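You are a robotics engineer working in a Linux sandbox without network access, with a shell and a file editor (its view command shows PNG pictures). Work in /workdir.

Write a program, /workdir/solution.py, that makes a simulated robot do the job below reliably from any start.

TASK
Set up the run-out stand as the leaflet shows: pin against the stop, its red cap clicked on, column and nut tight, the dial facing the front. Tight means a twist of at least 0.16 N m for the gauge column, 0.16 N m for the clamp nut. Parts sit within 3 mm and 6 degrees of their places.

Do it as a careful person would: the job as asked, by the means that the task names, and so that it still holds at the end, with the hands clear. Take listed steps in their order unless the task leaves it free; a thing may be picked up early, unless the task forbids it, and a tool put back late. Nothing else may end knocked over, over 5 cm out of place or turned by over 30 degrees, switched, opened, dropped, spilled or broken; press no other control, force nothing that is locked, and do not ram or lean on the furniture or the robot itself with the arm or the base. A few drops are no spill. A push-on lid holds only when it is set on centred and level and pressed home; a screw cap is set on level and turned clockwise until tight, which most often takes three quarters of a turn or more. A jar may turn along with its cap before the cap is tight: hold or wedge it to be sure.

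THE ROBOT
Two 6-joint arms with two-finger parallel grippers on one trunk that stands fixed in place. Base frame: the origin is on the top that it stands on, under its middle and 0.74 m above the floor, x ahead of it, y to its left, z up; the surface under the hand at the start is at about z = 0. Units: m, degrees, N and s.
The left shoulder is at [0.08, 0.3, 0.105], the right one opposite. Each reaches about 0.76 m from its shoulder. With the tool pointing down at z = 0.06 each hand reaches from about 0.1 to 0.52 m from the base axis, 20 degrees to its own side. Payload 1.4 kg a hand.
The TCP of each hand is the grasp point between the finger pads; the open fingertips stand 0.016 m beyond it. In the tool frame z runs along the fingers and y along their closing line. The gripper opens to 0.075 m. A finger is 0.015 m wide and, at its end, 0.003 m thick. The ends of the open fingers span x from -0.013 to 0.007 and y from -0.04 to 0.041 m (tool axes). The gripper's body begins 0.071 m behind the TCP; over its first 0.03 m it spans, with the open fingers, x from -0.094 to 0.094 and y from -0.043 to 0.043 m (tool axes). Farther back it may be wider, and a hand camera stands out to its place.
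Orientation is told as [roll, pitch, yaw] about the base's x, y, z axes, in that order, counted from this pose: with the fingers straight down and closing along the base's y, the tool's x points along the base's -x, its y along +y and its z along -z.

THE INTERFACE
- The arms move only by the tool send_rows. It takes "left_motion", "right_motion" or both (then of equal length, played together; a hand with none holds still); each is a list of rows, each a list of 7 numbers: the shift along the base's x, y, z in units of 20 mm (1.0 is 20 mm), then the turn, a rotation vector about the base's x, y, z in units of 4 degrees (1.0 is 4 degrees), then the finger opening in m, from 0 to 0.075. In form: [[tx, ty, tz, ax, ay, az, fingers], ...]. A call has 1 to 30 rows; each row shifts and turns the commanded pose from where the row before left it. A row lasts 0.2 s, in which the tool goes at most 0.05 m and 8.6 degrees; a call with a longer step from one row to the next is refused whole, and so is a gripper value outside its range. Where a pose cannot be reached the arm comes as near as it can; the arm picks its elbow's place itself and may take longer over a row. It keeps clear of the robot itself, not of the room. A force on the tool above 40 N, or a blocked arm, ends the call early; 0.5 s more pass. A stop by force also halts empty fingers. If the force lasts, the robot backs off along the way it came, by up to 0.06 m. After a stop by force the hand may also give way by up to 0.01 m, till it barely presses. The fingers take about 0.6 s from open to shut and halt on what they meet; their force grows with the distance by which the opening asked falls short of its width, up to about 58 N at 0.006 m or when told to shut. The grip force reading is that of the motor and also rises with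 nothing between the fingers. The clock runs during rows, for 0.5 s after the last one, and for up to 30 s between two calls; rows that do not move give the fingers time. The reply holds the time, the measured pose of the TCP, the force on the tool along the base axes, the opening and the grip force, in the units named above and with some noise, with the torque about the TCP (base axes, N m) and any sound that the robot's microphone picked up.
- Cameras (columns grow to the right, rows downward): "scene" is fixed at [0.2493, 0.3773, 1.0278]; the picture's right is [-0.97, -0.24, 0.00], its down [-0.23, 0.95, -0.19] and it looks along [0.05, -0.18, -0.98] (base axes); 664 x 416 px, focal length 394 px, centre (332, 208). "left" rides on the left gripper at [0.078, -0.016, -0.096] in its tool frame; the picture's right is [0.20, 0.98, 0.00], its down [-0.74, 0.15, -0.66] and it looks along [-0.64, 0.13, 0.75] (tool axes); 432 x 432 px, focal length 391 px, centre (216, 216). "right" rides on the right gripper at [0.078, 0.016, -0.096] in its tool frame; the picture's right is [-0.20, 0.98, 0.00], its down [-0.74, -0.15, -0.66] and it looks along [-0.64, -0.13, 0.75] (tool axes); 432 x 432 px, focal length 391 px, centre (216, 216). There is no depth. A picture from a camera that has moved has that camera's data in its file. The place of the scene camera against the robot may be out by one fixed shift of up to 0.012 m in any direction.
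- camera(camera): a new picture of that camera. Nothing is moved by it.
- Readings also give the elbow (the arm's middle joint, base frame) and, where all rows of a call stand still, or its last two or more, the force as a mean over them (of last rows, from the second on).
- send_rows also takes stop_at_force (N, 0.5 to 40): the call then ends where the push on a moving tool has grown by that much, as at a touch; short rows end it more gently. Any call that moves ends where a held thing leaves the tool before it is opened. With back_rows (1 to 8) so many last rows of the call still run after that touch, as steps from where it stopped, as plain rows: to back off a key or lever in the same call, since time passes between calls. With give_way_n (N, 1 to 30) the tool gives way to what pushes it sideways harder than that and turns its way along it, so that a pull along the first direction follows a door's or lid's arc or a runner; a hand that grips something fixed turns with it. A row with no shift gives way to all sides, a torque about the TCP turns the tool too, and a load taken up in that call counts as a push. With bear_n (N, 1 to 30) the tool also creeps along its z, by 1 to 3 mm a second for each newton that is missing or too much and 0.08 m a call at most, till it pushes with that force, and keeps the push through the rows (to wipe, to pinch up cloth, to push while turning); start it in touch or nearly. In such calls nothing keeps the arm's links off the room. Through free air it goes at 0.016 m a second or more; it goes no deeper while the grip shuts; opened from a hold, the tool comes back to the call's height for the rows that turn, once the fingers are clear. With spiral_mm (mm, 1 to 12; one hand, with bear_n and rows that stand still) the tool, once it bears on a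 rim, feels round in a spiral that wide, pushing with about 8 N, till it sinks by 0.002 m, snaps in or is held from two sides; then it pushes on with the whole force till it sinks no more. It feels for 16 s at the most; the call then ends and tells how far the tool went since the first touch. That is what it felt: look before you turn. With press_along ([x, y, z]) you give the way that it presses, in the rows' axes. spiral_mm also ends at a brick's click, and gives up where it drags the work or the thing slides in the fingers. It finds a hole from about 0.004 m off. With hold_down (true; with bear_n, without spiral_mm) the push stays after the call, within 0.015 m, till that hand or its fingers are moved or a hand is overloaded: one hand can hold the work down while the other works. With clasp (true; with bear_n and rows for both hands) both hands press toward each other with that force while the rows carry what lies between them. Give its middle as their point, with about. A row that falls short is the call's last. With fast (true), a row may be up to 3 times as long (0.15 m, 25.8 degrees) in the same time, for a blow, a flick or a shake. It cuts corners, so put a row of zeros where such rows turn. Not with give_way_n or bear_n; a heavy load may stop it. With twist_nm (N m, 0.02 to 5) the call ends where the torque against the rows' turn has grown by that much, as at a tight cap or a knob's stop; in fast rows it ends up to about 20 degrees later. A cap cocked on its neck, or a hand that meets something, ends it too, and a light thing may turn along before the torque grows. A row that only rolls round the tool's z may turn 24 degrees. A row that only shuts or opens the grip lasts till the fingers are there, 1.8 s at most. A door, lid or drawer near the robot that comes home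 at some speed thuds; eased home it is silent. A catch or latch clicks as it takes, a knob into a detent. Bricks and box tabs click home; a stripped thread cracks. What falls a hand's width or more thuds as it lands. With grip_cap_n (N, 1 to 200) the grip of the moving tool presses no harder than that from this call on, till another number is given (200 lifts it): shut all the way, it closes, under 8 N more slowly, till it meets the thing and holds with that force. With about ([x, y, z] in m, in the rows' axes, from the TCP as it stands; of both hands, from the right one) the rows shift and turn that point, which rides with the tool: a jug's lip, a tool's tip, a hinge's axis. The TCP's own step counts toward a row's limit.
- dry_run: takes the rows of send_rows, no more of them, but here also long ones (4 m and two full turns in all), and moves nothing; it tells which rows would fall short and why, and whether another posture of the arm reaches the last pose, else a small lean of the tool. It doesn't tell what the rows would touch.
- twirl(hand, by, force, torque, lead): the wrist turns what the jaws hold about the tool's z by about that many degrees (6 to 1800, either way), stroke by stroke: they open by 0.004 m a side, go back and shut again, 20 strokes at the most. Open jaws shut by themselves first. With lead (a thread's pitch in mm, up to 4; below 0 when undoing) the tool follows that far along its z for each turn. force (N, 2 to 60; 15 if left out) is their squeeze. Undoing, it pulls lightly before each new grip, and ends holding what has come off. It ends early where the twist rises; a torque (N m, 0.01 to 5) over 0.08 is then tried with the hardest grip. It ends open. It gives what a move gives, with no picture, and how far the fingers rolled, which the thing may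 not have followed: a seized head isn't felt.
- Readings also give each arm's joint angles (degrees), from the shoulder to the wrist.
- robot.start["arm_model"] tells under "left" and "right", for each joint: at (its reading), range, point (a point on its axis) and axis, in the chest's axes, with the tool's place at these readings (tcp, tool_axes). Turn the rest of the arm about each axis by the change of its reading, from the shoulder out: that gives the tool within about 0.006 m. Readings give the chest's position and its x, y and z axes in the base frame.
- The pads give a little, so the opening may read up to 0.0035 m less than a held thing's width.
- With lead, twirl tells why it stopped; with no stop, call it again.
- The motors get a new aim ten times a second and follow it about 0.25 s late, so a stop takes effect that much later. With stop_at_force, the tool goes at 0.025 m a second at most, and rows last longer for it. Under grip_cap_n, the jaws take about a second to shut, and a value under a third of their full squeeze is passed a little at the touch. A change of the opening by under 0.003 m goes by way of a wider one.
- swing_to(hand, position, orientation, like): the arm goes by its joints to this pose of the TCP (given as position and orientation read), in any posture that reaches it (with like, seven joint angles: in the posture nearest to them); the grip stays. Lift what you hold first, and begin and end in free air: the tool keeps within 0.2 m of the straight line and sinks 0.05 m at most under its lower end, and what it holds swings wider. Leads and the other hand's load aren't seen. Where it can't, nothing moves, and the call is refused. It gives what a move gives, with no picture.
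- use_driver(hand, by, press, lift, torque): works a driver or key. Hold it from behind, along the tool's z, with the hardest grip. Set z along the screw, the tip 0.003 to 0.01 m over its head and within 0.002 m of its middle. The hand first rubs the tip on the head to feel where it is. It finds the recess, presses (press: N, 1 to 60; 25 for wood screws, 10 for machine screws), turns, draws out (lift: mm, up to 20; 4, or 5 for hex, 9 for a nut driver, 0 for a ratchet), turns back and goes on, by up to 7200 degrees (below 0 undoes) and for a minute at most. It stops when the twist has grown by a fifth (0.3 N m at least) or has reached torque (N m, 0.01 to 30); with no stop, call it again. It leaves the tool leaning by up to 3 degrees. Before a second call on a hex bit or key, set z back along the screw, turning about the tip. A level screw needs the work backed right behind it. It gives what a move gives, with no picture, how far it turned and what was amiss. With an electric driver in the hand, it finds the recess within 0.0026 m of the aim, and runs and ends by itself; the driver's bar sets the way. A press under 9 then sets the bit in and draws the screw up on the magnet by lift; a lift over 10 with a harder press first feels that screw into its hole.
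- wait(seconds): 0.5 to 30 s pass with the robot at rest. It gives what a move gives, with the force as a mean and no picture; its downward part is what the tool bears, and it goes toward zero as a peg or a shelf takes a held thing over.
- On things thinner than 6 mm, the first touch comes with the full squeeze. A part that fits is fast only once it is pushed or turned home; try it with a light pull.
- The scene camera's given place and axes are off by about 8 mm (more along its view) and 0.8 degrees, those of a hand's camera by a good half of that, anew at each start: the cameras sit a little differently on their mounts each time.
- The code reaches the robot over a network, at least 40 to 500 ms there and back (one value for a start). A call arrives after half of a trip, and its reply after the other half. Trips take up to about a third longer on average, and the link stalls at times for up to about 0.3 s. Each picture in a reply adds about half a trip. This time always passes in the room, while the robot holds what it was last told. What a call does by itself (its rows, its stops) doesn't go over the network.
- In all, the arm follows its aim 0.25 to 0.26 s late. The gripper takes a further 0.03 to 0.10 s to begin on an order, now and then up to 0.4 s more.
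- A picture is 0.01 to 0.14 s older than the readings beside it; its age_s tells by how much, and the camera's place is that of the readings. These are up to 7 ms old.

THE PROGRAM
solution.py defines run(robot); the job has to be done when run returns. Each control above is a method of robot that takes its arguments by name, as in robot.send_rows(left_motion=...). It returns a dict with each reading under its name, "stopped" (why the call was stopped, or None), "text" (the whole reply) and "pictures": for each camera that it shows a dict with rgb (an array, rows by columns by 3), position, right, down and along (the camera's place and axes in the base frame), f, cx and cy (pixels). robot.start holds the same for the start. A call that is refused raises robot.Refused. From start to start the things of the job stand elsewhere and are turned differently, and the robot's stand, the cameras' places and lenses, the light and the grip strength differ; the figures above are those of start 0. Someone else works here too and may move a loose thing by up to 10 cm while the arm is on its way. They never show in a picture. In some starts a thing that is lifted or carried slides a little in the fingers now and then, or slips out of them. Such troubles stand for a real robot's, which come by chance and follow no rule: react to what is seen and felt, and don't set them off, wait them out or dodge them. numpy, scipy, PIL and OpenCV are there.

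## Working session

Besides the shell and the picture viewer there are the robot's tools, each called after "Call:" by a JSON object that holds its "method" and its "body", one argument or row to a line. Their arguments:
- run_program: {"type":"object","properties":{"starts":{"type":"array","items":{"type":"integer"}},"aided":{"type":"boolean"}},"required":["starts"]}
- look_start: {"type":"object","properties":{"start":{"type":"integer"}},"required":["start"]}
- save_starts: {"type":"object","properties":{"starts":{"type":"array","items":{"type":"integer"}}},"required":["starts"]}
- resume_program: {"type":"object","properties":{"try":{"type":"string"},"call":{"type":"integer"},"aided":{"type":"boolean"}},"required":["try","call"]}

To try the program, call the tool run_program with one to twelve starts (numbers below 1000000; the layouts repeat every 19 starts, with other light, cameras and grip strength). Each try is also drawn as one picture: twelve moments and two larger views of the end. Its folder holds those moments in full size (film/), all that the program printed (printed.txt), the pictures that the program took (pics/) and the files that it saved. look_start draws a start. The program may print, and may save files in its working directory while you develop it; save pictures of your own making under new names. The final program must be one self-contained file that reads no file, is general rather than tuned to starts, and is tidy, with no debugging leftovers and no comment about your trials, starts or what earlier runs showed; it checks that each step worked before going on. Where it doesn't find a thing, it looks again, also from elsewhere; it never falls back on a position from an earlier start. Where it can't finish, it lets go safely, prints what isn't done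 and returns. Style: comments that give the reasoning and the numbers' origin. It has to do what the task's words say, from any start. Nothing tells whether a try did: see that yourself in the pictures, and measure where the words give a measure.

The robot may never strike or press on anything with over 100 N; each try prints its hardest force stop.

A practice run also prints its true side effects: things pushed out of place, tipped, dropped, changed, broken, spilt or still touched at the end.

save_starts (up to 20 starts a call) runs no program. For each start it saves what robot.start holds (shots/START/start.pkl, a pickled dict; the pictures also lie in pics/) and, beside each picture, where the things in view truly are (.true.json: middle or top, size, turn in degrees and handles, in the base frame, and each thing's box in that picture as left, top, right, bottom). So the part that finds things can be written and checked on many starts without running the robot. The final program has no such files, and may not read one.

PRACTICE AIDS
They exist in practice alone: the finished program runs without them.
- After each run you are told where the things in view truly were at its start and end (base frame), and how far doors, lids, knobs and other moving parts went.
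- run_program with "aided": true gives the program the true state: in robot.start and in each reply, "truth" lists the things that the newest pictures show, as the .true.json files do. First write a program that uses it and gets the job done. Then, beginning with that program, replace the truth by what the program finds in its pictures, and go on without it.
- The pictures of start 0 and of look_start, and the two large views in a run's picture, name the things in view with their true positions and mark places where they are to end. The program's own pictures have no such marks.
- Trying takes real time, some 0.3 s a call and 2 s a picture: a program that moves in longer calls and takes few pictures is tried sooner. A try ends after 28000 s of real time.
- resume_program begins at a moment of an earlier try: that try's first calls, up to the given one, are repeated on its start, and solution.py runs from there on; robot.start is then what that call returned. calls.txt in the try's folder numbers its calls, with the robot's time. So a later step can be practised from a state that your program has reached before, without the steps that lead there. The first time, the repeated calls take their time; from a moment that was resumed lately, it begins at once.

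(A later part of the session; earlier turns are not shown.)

```bash
cd /workdir; sed -n 1030,1520p solution.py
```

```text
        for _ in range(tries):
            tool, axes, joints = self.arm.chain(self.survey.true_joints(self.q))
            miss, level = goal - apply(tool, point), np.linalg.norm(difference(tool, T)[3:]) < 0.5 * DEG
            if level and np.linalg.norm(miss) < within:
                break
            behind = want - self.q
            self.sag = np.clip(self.sag + 0.6 * behind * (self.sense * np.sign(behind) > 0.99), -self.MOST_SAG, self.MOST_SAG)
            if level:       # the wrist sticks most, so the three big joints make up the rest
                want = self.q + np.r_[np.linalg.solve(np.cross(axes[:3], goal - joints[:3]).T, miss), 0, 0, 0]
                self.sense[3:] *= 0.5
            else:
                want = self.survey.motor_joints(T)
            self.must([want])

    def look(self):
        reply = self.robot.camera(camera=self.side)
        picture = reply['pictures'][self.side]
        self.read = camera_pose(picture) @ inv(self.nominal)
        self.q = self.arm.solve(self.read)
        view = View(picture, self.q, self.gap)
        view.set_hand(self.survey.mount)
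        return view

    def seat_camera(self, view):
        """Fit the fingers in a picture: that tells where the camera sits on the hand."""
        mount, covariance = self.survey.mount_prior
        to_tool = carried(inv(mount))
        covariance = to_tool @ covariance @ to_tool.T
        match = View(view.picture, view.q, view.gap).match(fingers(view.gap), inv(mount), covariance)
        if match and match.score > 0.45:
            to_camera = carried(inv(match.pose))
            covariance = np.linalg.inv(np.linalg.inv(covariance) + 0.1 * match.H)   # neighbouring points err alike
            self.survey.mount_prior = (inv(match.pose), to_camera @ covariance @ to_camera.T)
            self.survey.adjust(2)
            return True
        return False


# ---------------------------------------------------------------- keeping clear

FOOT_PLATE = Shape().block((-38, -101, 0), (38, 101, 22))       # with a margin; it is so thin that a part may lie across it


def robot_body(hands, resting, shift=0.0):
    """The feet of both arms, the arms that do not move, and the camera mast, which the map may have shifted along x.

    The mast is made thick at the height of the wrist's motors, as the robot itself keeps that far from it.
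    """
    body = Shape().lathe([(55, 0, 0), (55, 60, 0), (30, 110, 0), (30, 170, 0), (55, 220, 0), (55, 900, 0)], shift / MM * X)
    for hand in hands:
        body.lathe([(40, 0, 0), (40, 140, 0)], hand.arm.foot / MM)
    for hand in resting:
        body.fill(FOOT_PLATE, frame(p=hand.arm.foot))
        tool, _, joints = hand.arm.chain(hand.q)
        for a, b in zip(joints[1:4] / MM, joints[2:5] / MM):
            body.lathe([(50, -45, 0), (50, np.linalg.norm(b - a) + 45, 0)], a, unit(b - a))
        body.fill(Shape().block((-100, -65, -170), (100, 65, -50)).block((-65, -60, -50), (10, 60, 16)), tool)
    return body


def hand_balls(gap, mount):
    """Balls (centre, radius) in tool axes that fill the fingers, the gripper's body and the camera."""
    balls, half = [], gap / 2 / MM
    for z in (13, 7, 0, -8, -17, -27, -39, -52):
        back, front, inner, outer = (np.interp(-z, -FINGER[:, 0], column) for column in FINGER.T[1:])
        r = (outer - inner) / 2
        for x in np.linspace(back + r, front - r, 2 + int((front - back) / 25)):
            balls += [(x, side * (half + inner + r), z, r) for side in (-1, 1)]
    roots = [(-84, 24, -62, 12), (-78, 14, -66, 14), (-54, 17, -66, 15), (-28, 17, -66, 15), (-4, 18, -66, 14)]
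    balls += [(x, side * (half + y), z, r) for x, y, z, r in roots for side in (-1, 1)]
    balls += [(x, y, -80, 15) for x in (-81, -44, -7) for y in (-29, 0, 29)]        # the fingers' rails
    balls += [(-44, 0, -108, 36), (-44, 0, -150, 36), (-82, 0, -102, 18)]           # the motors
    camera = apply(mount, [0, 0, -0.013]) / MM                                      # a 26 mm cube on a stalk
    balls += [(*camera, 21)] + [(*(camera + s * ([-15, 0, -110] - camera)), 10) for s in (0.3, 0.55, 0.8)]
    return np.array(balls) * MM


def link_balls(axes, joints):
    """Centres and radii of balls along the forearm and round the wrist's motors, for a stack of postures."""
    centres = [(1 - s) * joints[:, 2] + s * joints[:, 3] for s in (0.3, 0.5, 0.75, 1)]
    return np.stack(centres + [joints[:, 4], joints[:, 4] - 0.062 * axes[:, 4]], 1), np.array([0.045] * 4 + [0.04, 0.044])


def shape_balls(shape, pose):
    """Points all over a shape's solids, as balls of no size."""
    points = []
    for corners in shape.corners:
        corners = corners[::1 + len(corners) // 13]
        for a, b in itertools.combinations(corners, 2):
            points += list(np.linspace(a, b, 2 + int(np.linalg.norm(b - a) / 0.012)))
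    points, kept = np.array(points), []
    far = np.linalg.norm(points - points.mean(0), axis=1)
    while len(kept) < 60 and far.max() > 0.004:
        kept.append(points[far.argmax()])
        far = np.minimum(far if len(kept) > 1 else np.inf, np.linalg.norm(points - kept[-1], axis=1))
    return np.c_[apply(pose, kept), np.zeros(len(kept))]


class Space:
    """How much room the arm has among given obstacles, and ways that keep it."""
    # The robot keeps the hand out of a tube round its upper arm and a box over its foot; sizes from dry runs.
    ROUND_UPPER_ARM, OVER_FOOT = 0.046, [0.041, 0.108, 0.064]
    FAR = 0.04                                  # more room than this is of no interest
    TRAVEL = [0.4, 0.4, 0.3, 0.2, 0.2, 0.1]     # how far each joint moves the hand, in metres a radian

    def __init__(self, hand, obstacles, gap, load=None):
        self.hand, self.survey, self.obstacles, self.load = hand, hand.survey, obstacles, load
        self.balls = balls = hand_balls(gap, self.survey.mount)
        # Balls go in groups, and only the groups that come near a solid's box are tested against it.
        groups = np.digitize(balls[:, 2], [-0.058, -0.02]) + 3 * (balls[:, 0] > 0.02)
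        self.groups = [balls[groups == group] for group in set(groups)] + ([] if load is None else [load])
        self.boxes = np.array([(corners.min(0), corners.max(0)) for corners in obstacles.corners])

    def _clearance(self, centres, radii):
        room = np.minimum((centres[..., 2] - radii).min(1), self.FAR)
        low, high = (centres - radii[:, None]).min(1), (centres + radii[:, None]).max(1)
        apart = np.maximum(self.boxes[:, 0, None] - high, low - self.boxes[:, 1, None]).max(2)
        for i in np.argsort(apart.min(1)):
            near = (apart[i] < room) & (room > -0.03)
            if near.any():
                points, planes = centres[near], self.obstacles.solids[i]
                outside = np.maximum(self.boxes[i, 0] - points, points - self.boxes[i, 1]).max(2)
                close = outside - radii < room[near, None]
                outside[close] = np.maximum(outside[close], (points[close] @ planes[:, :3].T + planes[:, 3]).max(1))
                room[near] = np.minimum(room[near], (outside - radii).min(1))
        return room

    def room(self, q):
        """For each posture, the least distance to an obstacle or the table."""
        tool, axes, joints = self.hand.arm.chain(self.survey.true_joints(q))
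        room = self._clearance(*link_balls(axes, joints))
        for balls in self.groups:
            free = room > -0.03
            if free.any():
                centres = balls[:, :3] @ tool[free, :3, :3].transpose(0, 2, 1) + tool[free, None, :3, 3]
                room[free] = np.minimum(room[free], self._clearance(centres, balls[:, 3]))
        near = (room > -0.03) & (np.linalg.norm((tool[:, :3, 3] - self.hand.arm.foot)[:, :2], axis=1) < 0.25)
        room[near] = np.minimum(room[near], self._leave(q[near]))
        return room

    def _leave(self, q):
        """How far the hand is from where the robot, going by its readings, would not let it go."""
        arm, radii = self.hand.arm, self.balls[:, 3]
        tool, _, joints = arm.chain(q)
        centres = self.balls[:, :3] @ tool[:, :3, :3].transpose(0, 2, 1) + tool[:, None, :3, 3]
        spokes, upper = centres - joints[:, 1, None], (joints[:, 2] - joints[:, 1])[:, None]
        along = np.clip((spokes * upper).sum(2, keepdims=True) / arm.links[0] ** 2, 0, 1)
        to_arm = np.linalg.norm(spokes - along * upper, axis=2) - self.ROUND_UPPER_ARM
        to_foot = np.linalg.norm(np.maximum(abs(centres - arm.foot) - self.OVER_FOOT, 0), axis=2)
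        return (np.minimum(to_arm, to_foot) - radii).min(1)

    def cost(self, poses, spare=0.008):
        """For each row of poses that the tool is to pass: 0 if easy, more if tight, inf if not possible."""
        q = self.survey.motor_joints(poses)
        margin = self.hand.arm.margin(q).min(1)
        cost, ok = np.full(len(q), np.inf), margin > 2
        for barred in self.hand.barred:
            ok &= np.linalg.norm((q - barred) * self.TRAVEL, axis=2).min(1) > 0.025
        if ok.any():
            room = self.room(q[ok].reshape(-1, 6)).reshape(-1, q.shape[1]).min(1)
            cost[ok] = np.where(room > 0.1 * spare, 6 * np.maximum(0, 1 - room / spare) ** 2, np.inf)
            cost[ok] += 2 * np.maximum(0, 1 - margin[ok] / 10) ** 2
        return cost

    def _raised(self, q, up, inward):
        """A posture higher up and nearer to the arm's foot; the tool tilts where the wrist runs out."""
        arm = self.hand.arm
        T = shifted(arm.chain(q)[0], up * Z - inward * about(Z, q[0] / DEG)[:, 0])
        return np.clip(arm.solve(T), arm.limits[:, 0] + 3 * DEG, arm.limits[:, 1] - 3 * DEG)

    def _price(self, route, least):
        dense = np.concatenate([np.linspace(a, b, 2 + int(abs(b - a).max() / (2.5 * DEG))) for a, b in zip(route, route[1:])])
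        steps = np.linalg.norm(np.diff(dense, axis=0) * self.TRAVEL, axis=1)
        way, room = np.r_[0, np.cumsum(steps)], self.room(dense)
        # The tool strays by up to a centimetre when it moves fast, less where it eases in and out.
        need = np.minimum(0.02, np.minimum(room[0] + 0.3 * way, room[-1] + 0.3 * (way[-1] - way)))
        return np.inf if room.min() < least else way[-1] + 3 * np.maximum(0, need - room).max() / 0.02

    def _low_route(self, goal, least):
        """The cheapest way through a lattice round the direct one, where it costs to hold the load high.

        What slips out of the fingers low down lands softly and stays near.
        """
        arm, start = self.hand.arm, self.hand.q
        direct = arm.chain(np.linspace(start, goal, 3 + int(np.linalg.norm((goal - start) * self.TRAVEL) / 0.015)))[0]
        chord = (direct[-1] - direct[0])[:3, 3] + 0.002 * about(Z, start[0] / DEG)[:, 1]
        sides, ups = np.arange(-5, 6)[:, None, None] * 0.022 * unit(np.cross(Z, chord)), np.arange(-8, 13)[:, None] * 0.012 * Z
        places = direct[:, None, None, :3, 3] + sides + ups
        swing = np.angle(((places - arm.foot) @ [1, 1j, 0]) / ((direct[:, None, None, :3, 3] - arm.foot) @ [1, 1j, 0]))
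        poses = np.tile(direct[:, None, None], places.shape[1:3] + (1, 1))
        poses[..., :3, 3] = places
        poses[..., :3, :3] = Rotation.from_rotvec(swing.reshape(-1, 1) * Z).as_matrix().reshape(swing.shape + (3, 3)) @ poses[..., :3, :3]
        q = np.clip(arm.solve(poses), arm.limits[:, 0] + 2 * DEG, arm.limits[:, 1] - 2 * DEG).reshape(-1, 6)
        index, room = np.arange(len(q)).reshape(swing.shape), np.zeros(len(q))
        ends = index[[0, -1], 5, 8]
        q[ends] = start, goal
        tool = self.survey.tool(np.nan_to_num(q))
        height = (tool[:, 2, :3] @ self.load[:, :3].T).min(1) + tool[:, 2, 3]
        ok = ~np.isnan(q).any(1) & (height > 0.005) & (height < 0.07 + max(0.08, *height[ends]))
        room[ok] = np.minimum(self.room(q[ok]), height[ok] - 0.005)
        toll = 1 + height / 0.03 + 40 * np.maximum(0, 1 - room / 0.022) ** 2
        steps = [(index[tuple(slice(max(0, -d), -d if d > 0 else None) for d in step)].ravel(),
                  index[tuple(slice(max(0, d), d if d < 0 else None) for d in step)].ravel())
                 for step in itertools.product((0, 1), (-1, 0, 1), (-1, 0, 1)) if any(step)]
        a, b = np.concatenate(steps, 1)
        a, b = (end[np.minimum(room[a], room[b]) > max(least - 0.005, 0)] for end in (a, b))
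        lengths = np.hypot(np.linalg.norm((tool[a] - tool[b])[:, :3, 3], axis=1), 0.1 * np.linalg.norm(q[a] - q[b], axis=1))
        graph = coo_matrix((lengths * (toll[a] + toll[b]), (a, b)), (len(q), len(q))).tocsr()
        before, nodes = dijkstra(graph, indices=ends[0], return_predecessors=True)[1], [ends[1]]
        while before[nodes[0]] >= 0:
            nodes.insert(0, before[nodes[0]])
        route = q[nodes]
        route[1:-1] = (route[:-2] + 2 * route[1:-1] + route[2:]) / 4
        return [list(route)] if len(route) > 1 and self._price(route, least) < np.inf else []

    def routes(self, goal):
        """Lists of postures from where the arm is to the goal, the easy ones first."""
        start = self.hand.q
        least = min(0.008, *self.room(np.array([start, goal]))) - 0.002
        if self.load is not None:
            yield from self._low_route(goal, least)
        fine = 0.25 + np.linalg.norm((goal - start) * self.TRAVEL)
        heights = [self.hand.arm.chain(q)[0][2, 3] for q in (start, goal)]
        options, poor = [[start, goal]], []
        for inward, up in itertools.product((0, 0.06, 0.14), (0.02, 0.05, 0.09, 0.14, 0.2)):
            a, b = (self._raised(q, max(heights) + up - z, inward) for q, z in zip((start, goal), heights))
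            first, last = (self._raised(q, min(up, 0.05), 0) for q in (start, goal))
            options += [start, a, goal], [start, b, goal], [start, a, b, goal], [start, first, a, b, last, goal]
        for route in options:
            if not np.isnan(route).any():
                price = self._price(route, least)
                if price < fine:
                    yield route
                elif price < np.inf:
                    poor.append((price, route))
        for _, route in sorted(poor, key=lambda entry: entry[0]):
            yield route

    def reach(self, goal, speed=0.035, then=()):
        """Go to a posture by a free way, if the robot would also go on from there to further poses."""
        hand = self.hand
        if not hand.arm.margin(goal) > 1:
            return False
        if not hand.width and abs(hand.gap - hand.opening) > 0.004:     # a dry run goes by the fingers as they are
            hand.grip(hand.opening)
        # It lets a pose pass that falls a few mm short at the arm's own foot, so it is asked for more.
        then = [*then, *(shifted(T, 0.008 * unit((hand.arm.foot - T[:3, 3]) * [1, 1, 0])) for T in then[-1:])]
        for route in itertools.islice(self.routes(goal), 5 * (self.room(goal[None])[0] > 0)):
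            postures = hand.paced(route, speed)
            objection = hand.objection([*postures[::-1 - len(postures) // 24][::-1], *map(self.survey.motor_joints, then)])
            if not objection:
                hand.sag *= 0.5     # it differs with the posture
                hand.must(postures)
                hand.resume()
                return True
            if 'no clear posture' in objection:     # it is the last pose, whatever the route
                break
        hand.barred.append(goal)
        return False

    def go(self, T, speed=0.035, then=()):
        return self.reach(self.survey.motor_joints(T), speed, then)

    def viewpoints(self, target, toward, distance, below=0.2):
        """Tool poses, best first, from which the camera looks at a point from a given direction.

        below sets the point that far (as a slope) from the picture's middle, away from the fingers.
        Near the arm's own foot there is only room for a look from closer by.
        """
        heading = bearing(target - self.hand.arm.foot)
        grid = np.array(list(itertools.product(range(-105, 106, 15), range(-50, 41, 10), (-25, 0, 25), (1, 0.8, 0.62))))
        R, closer = about(Z, heading) @ Rotation.from_euler('ZYX', grid[:, :3], degrees=True).as_matrix() @ DOWN, grid[:, 3]
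        mount = self.survey.mount
        sight = R @ mount[:3, :3] @ unit([0, -below, 1])
        poses = np.tile(np.eye(4), (len(R), 1, 1))
        poses[:, :3, :3], poses[:, :3, 3] = R, target - distance * closer[:, None] * sight - R @ mount[:3, 3]
        q = self.survey.motor_joints(poses)
        cost = np.arccos(np.clip(-sight @ toward, -1, 1)) / (10 * DEG) + 0.3 * abs(q - self.hand.q).sum(1) + 20 * (1 - closer)
        cost += np.where(self.hand.arm.margin(q) > 4, 2 * self.cost(poses[:, None], 0.03), np.inf)
        return [poses[i] for i in np.argsort(cost) if cost[i] < np.inf]


# ---------------------------------------------------------------- what is known to be where

# A place for a part: its pose, the direction from which it is entered, how far the part slides in,
# how much it is disliked, and the pose that the part then sinks into, if that is another.
Place = namedtuple('Place', 'pose way depth cost ends', defaults=[Z, 0, 0, None])


class Thing:
    """Loose, it has a key in the survey; fitted, a seat on the plate."""

    def __init__(self, kind):
        self.kind, self.key, self.seat = kind, None, None


class Bench:
    """The map of the table, as one hand sees it."""
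    # Shares of a thing's edge: 0.65 to 0.9 are found where it is, up to 0.5 where it is half a width off.
    FAINT, GOOD, SURE = 0.3, 0.45, 0.56

    def __init__(self, hand, idle):
        self.hand, self.idle, self.survey, self.body = hand, idle, hand.survey, robot_body([hand, idle], [idle])
        self.things, self.plate = [], Thing(PLATE)
        self.held, self.hold = None, None       # the thing in the hand, and its pose in the tool's frame
        self.unsure = Shape()                   # where things may stand that are not on the map
        self.spots = []                         # on the table, where no stranger lies
        self.phantoms = []                      # things and poses at which they were sought in vain
        self.scene_eye = None
        self.keys = itertools.count()

    def pose(self, thing):
        if thing is self.held:
            return self.hand.tool @ self.hold
        return self.survey.poses[thing.key] if thing.seat is None else self.pose(self.plate) @ thing.seat

    def loose(self, kind):
        return [thing for thing in self.things if thing.kind is kind and thing.seat is None]

    def poses(self, kind):
        return [self.pose(thing) for thing in self.loose(kind)]

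    def fitted(self):
        return [thing for thing in self.things if thing.seat is not None]

    def gauge_arm(self):
        return next(thing for thing in self.fitted() if thing.kind is ARM)

    def swing(self):
        """How far along the pin the gauge arm's front hole lies from its place."""
        return apply(self.gauge_arm().seat, ARM_FRONT)[0]

    def enter(self, thing, pose, covariance):
        """Put a thing on the map, or anew after it may have moved."""
        thing.key, thing.seat = next(self.keys), None
        self.survey.place(thing.key, pose, covariance)
        if thing not in self.things:
            self.things.append(thing)

    def stand(self, parts=None):
        """The plate and some or all of the parts on it, as one shape."""
        shape = Shape().join(PLATE.shape, np.eye(4))
        for thing in self.fitted() if parts is None else parts:
            shape.join(thing.kind.shape, thing.seat)
        return shape

    def solids(self, but=(), seen_from=np.eye(4)):
        shape = Shape()
        for thing in self.things:
            if thing not in but:
                shape.fill(thing.kind.shape, inv(seen_from) @ self.pose(thing))
        return shape

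    def screens(self, view, but):
        """All that may hide something in a picture, in the camera's frame."""
        shape = self.solids([*but, self.held], self.survey.camera(view.q))
        if self.held and self.held not in but:
            shape.fill(self.held.kind.shape, inv(self.survey.mount) @ self.hold)
        return shape

    def obstacles(self, but=()):
        shape = self.solids([*but, self.held]).fill(self.body, np.eye(4))
        for pose in self.poses(LEAFLET):
            shape.fill(WALL, pose)
        return shape

    def space(self, gap=None, loaded=True, but=()):
        load = shape_balls(self.held.kind.shape, self.hold) if self.held and loaded else None
        gap = max(self.hand.gap, self.hand.opening) if gap is None else gap
        return Space(self.hand, self.obstacles(but).fill(self.unsure, np.eye(4)), gap, load)

    def sunk(self, thing):
        """How far a thing must rise to be out of the holder."""
        foot = self.pose(thing)[:3, 3]
        inside = any(HOLDER.shape.distance(apply(inv(holder), foot + 0.005 * Z)) < -0.003 for holder in self.poses(HOLDER))
        return HOLDER_TOP * MM - foot[2] if inside else 0.0

    def free_spots(self, thing):
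        """Three spots on the table with room for a leaning hand, at a distance where the arm is nimble."""
        obstacles, foot, spots = self.obstacles([thing]), self.hand.arm.foot, []

        def worth(spot):
            return min(obstacles.distance(spot + 0.01 * Z), 0.1) - 0.5 * abs(np.linalg.norm(spot - foot) - 0.29)

        for spot in sorted(self.spots, key=worth, reverse=True):
            if len(spots) < 3 and all(np.linalg.norm(spot - other) > 0.08 for other in spots):
                spots.append(spot)
        return spots

    def rests(self, thing):
        """Places where a part can lie while the hand takes a new grip."""
        kind, obstacles, spots, places = thing.kind, self.obstacles([thing]), self.free_spots(thing), []
        if kind in (CAP, NUT):      # from a higher place the hand can take a low part from the side
            spots += [apply(holder, MM * np.array([x, 0, HOLDER_TOP])) for holder in self.poses(HOLDER) for x in (-62, -27, 35, 62)]
            spots += [apply(self.pose(self.plate), MM * np.array([x, 35, SEAT])) for x in (-72, 72)]
        for stance, period in kind.stances[kind in HOLES:]:     # those from the holder cannot stand by themselves
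            for spot, heading in itertools.product(spots, np.arange(0, period, 30)):
                pose = frame(about(Z, heading), spot) @ stance
                points = apply(pose, np.concatenate(kind.shape.corners))
                points[:, 2] = np.maximum(points[:, 2], spot[2] + 0.009)
                rolls = len(kind.turns) >= ROUND and abs(stance[2, 2]) < 0.9
                if obstacles.distance(points).min() > 0.007 and not (rolls and spot[2] > 0):
                    places.append(Place(pose, cost=9 * rolls))
        if kind is DIAL:            # in the gauge arm it can stand facing any way
            hole = self.pose(self.plate) @ shifted(dict(STEPS)[DIAL], self.swing() * X)
            places += [Place(hole @ frame(about(Z, heading)), Z, kind.depth, 2) for heading in range(30, 360, 30)]
        return places

    def makeshift_rests(self):
        """Poses just over the table for the held part, in which the hand needs hardly lean."""
        corners, places = np.concatenate(self.held.kind.shape.corners), []
        for spot, lean, height in itertools.product(self.free_spots(self.held), (0, 25), (0.002, 0.008, 0.016)):
            R = about(Z, bearing(spot - self.hand.arm.foot)) @ about(Y, -lean) @ DOWN @ self.hold[:3, :3]
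            pose = frame(R, spot - R @ self.held.kind.middle * [1, 1, 0] + (height - (corners @ R[2]).min()) * Z)
            places.append(Place(pose, cost=100 + height / MM, ends=pose))
        return places

    def unexplained(self, view, thing):
        """A picture without the edges of the other things on the map, which a lost one might be taken for."""
        eye, traces = self.survey.camera(view.q), []
        for other in self.things:
            if other is not thing and other is not self.held and other.seat is None:
                whole = other is self.plate
                parts = [part for part in self.fitted() if whole and part is not thing]
                shape, screens = self.stand(parts) if whole else other.kind.shape, self.screens(view, [thing, other, *parts])
                seen = inv(eye) @ self.pose(other)
                if view.shows(apply(seen, other.kind.middle), other.kind.radius):
                    match = other.kind in (PLATE, HOLDER) and view.match(shape, seen, doubt(2, 0.5), screens, 1)
                    seen = match.pose if match and match.score > self.GOOD else seen
                    points, normals, _ = view.trace(shape, seen, screens)
                    traces.append((apply(seen, points), normals))
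        return view.without(traces)

    def sight(self, view, thing, least=GOOD, off=0):
        """Look for a loose thing, or the whole stand, where the map has it, or some mm off; a good match refines the map."""
        whole = thing is self.plate
        shape = self.stand() if whole else thing.kind.shape
        expected, covariance = self.survey.expect(view.q, thing.key)
        spread = in_axes(doubt([off, off, 0.4 * off], [0.1 * off, 0.1 * off, 0.5 * off]), self.pose(thing)[:3, :3])
        match = view.match(shape, expected, covariance + spread, self.screens(view, [thing] + (self.fitted() if whole else [])))
        if match and match.score > least:
            if off:
                self.enter(thing, self.pose(thing), spread)
            self.survey.add(thing.key, view.q, match)
            return match

    def hidden(self, view, thing):
        """Whether other things hide most of a thing in a picture."""
        seen = inv(self.survey.camera(view.q)) @ self.pose(thing)
        behind, alone = (view.trace(thing.kind.shape, seen, screens)[2].sum() for screens in (self.screens(view, [thing]), None))
        return behind < 0.6 * alone

    def way_round(self, view, thing, seen):
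        """By how many edge points a picture speaks for a part at a pose, and against it lying end for end."""
        (edges, reverse), screens = TELLTALES[thing.kind], self.screens(view, [thing])
        matches = [view.match(edges, pose, doubt(0.4, 0.1), screens, 1) for pose in (seen, seen @ reverse)]
        return sum(sign * (match.score - self.GOOD) * match.length for sign, match in zip((1, -1), matches) if match)

    def inspect(self, target, heading, slant, distance):
        """A picture of a point, from a heading (0 is the arm's side) and a slant from the vertical."""
        toward = about(Z, bearing(self.hand.arm.foot - target) + heading) @ about(Y, slant) @ Z
        if any(self.space().go(T) for T in self.space(OPEN).viewpoints(target, toward, distance)[:3]):
            return self.wide_look()

    def wide_look(self):
        if not self.held and self.hand.opening < OPEN:      # open fingers hide less
            self.hand.grip(OPEN)
        return self.hand.look()

    def scene(self):
        return View(self.hand.robot.camera(camera='scene')['pictures']['scene'])

    def watch(self, view=None):
        """Raise Missing if a picture shows bare mat where the map has a thing: it may now stand in the way."""
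        eye = self.survey.camera(view.q) if view else self.scene_eye
        if eye is None:
            return
        view = view or self.scene()
        for thing in self.things:
            kind, seen = thing.kind, inv(eye) @ self.pose(thing)
            # A pin or a rod mirrors the mat too well for this test.
            if thing.seat is None and thing is not self.held and kind not in (PIN, ROD, LEAFLET):
                if view.shows(apply(seen, kind.middle), -kind.radius):
                    mask = view.cover(kind.shape, seen)
                    share = (view.colours[cv2.dilate(mask, np.ones((7, 7))) > 0] != MAT).sum() / mask.sum()
                    if share < (0.5 if kind in (PLATE, HOLDER) else 0.03):
                        raise Missing(thing)


# ---------------------------------------------------------------- finding things
```

```bash
cd /workdir; cat dev/build.py; head -5 src/a_geometry.py; for f in src/*.py; do echo "== $f"; head -3 $f | cat -A | cut -c1-60; tail -3 $f | cat -A | cut -c1-60; done
```

```text
"""build.py [extra dev files...]  -> solution.py ; lib.py always = src only. Lines ending '#dbg' are dropped with --final."""
import sys,glob,re
final='--final' in sys.argv
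src=''.join(open(f).read() for f in sorted(glob.glob('/workdir/src/*.py')))
clean=''.join(l for l in src.splitlines(True) if not l.rstrip().endswith('#dbg'))
dbg=open('/workdir/dev/debug.py').read()
open('/workdir/dev/lib.py','w').write(src+'\n'+dbg)
extra=''.join('\n'+open(f).read() for f in sys.argv[1:] if not f.startswith('--'))
if '--lib' not in sys.argv:
    open('/workdir/solution.py','w').write(clean if final else src+'\n'+dbg+extra)
import contextlib
import copy
import functools
import itertools
from collections import namedtuple
== src/a_geometry.py
import contextlib$
import copy$
import functools$
        rows = rows[~self.hides(rows[:, 6:9], eye)]$
        return rows[:, :3], rows[:, 3:6], rows[:, 9]$
$
== src/b_parts.py
$
$
# ----------------------------------------------------------
         (ARM, at(0, STUD - 38, SEAT + 67)),$
         (NUT, at(0, STUD, SEAT + 83)),$
         (DIAL, at(0, PIN_LINE, PIN_HEIGHT + 6.4))]$
== src/c_arm.py
$
# ----------------------------------------------------------
$
            for key in self.poses:$
                self.poses[key] = nudge(self.poses[key], ste
$
== src/d_view.py
$
# ----------------------------------------------------------
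$
                    best, best_value = fit, value$
        return best$
$
== src/e_hand.py
$
$
# ----------------------------------------------------------
        cost = np.arccos(np.clip(-sight @ toward, -1, 1)) / 
        cost += np.where(self.hand.arm.margin(q) > 4, 2 * se
        return [poses[i] for i in np.argsort(cost) if cost[i
== src/f_bench.py
$
$
# ----------------------------------------------------------
                    if share < 0.3: log('   watch', kind.nam
                    if share < (0.5 if kind in (PLATE, HOLDE
                        raise Missing(thing)$
== src/g_finder.py
$
$
# ----------------------------------------------------------
        for other, pose in riders.items():$
            if other.seat is None:$
                self.choose(other, lambda _, other=other: se
== src/h_fitter.py
$
$
# ----------------------------------------------------------
                self.open()$
        self.withdraw()$
        self.confirm(thing, seat)$
== src/i_job.py
$
$
# ----------------------------------------------------------
    undone = [kind.name for number, (kind, _) in enumerate(S
    print('Not in place: ' + ', '.join(undone) if undone els
    log('END', undone, judge(job))  #dbg$
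```

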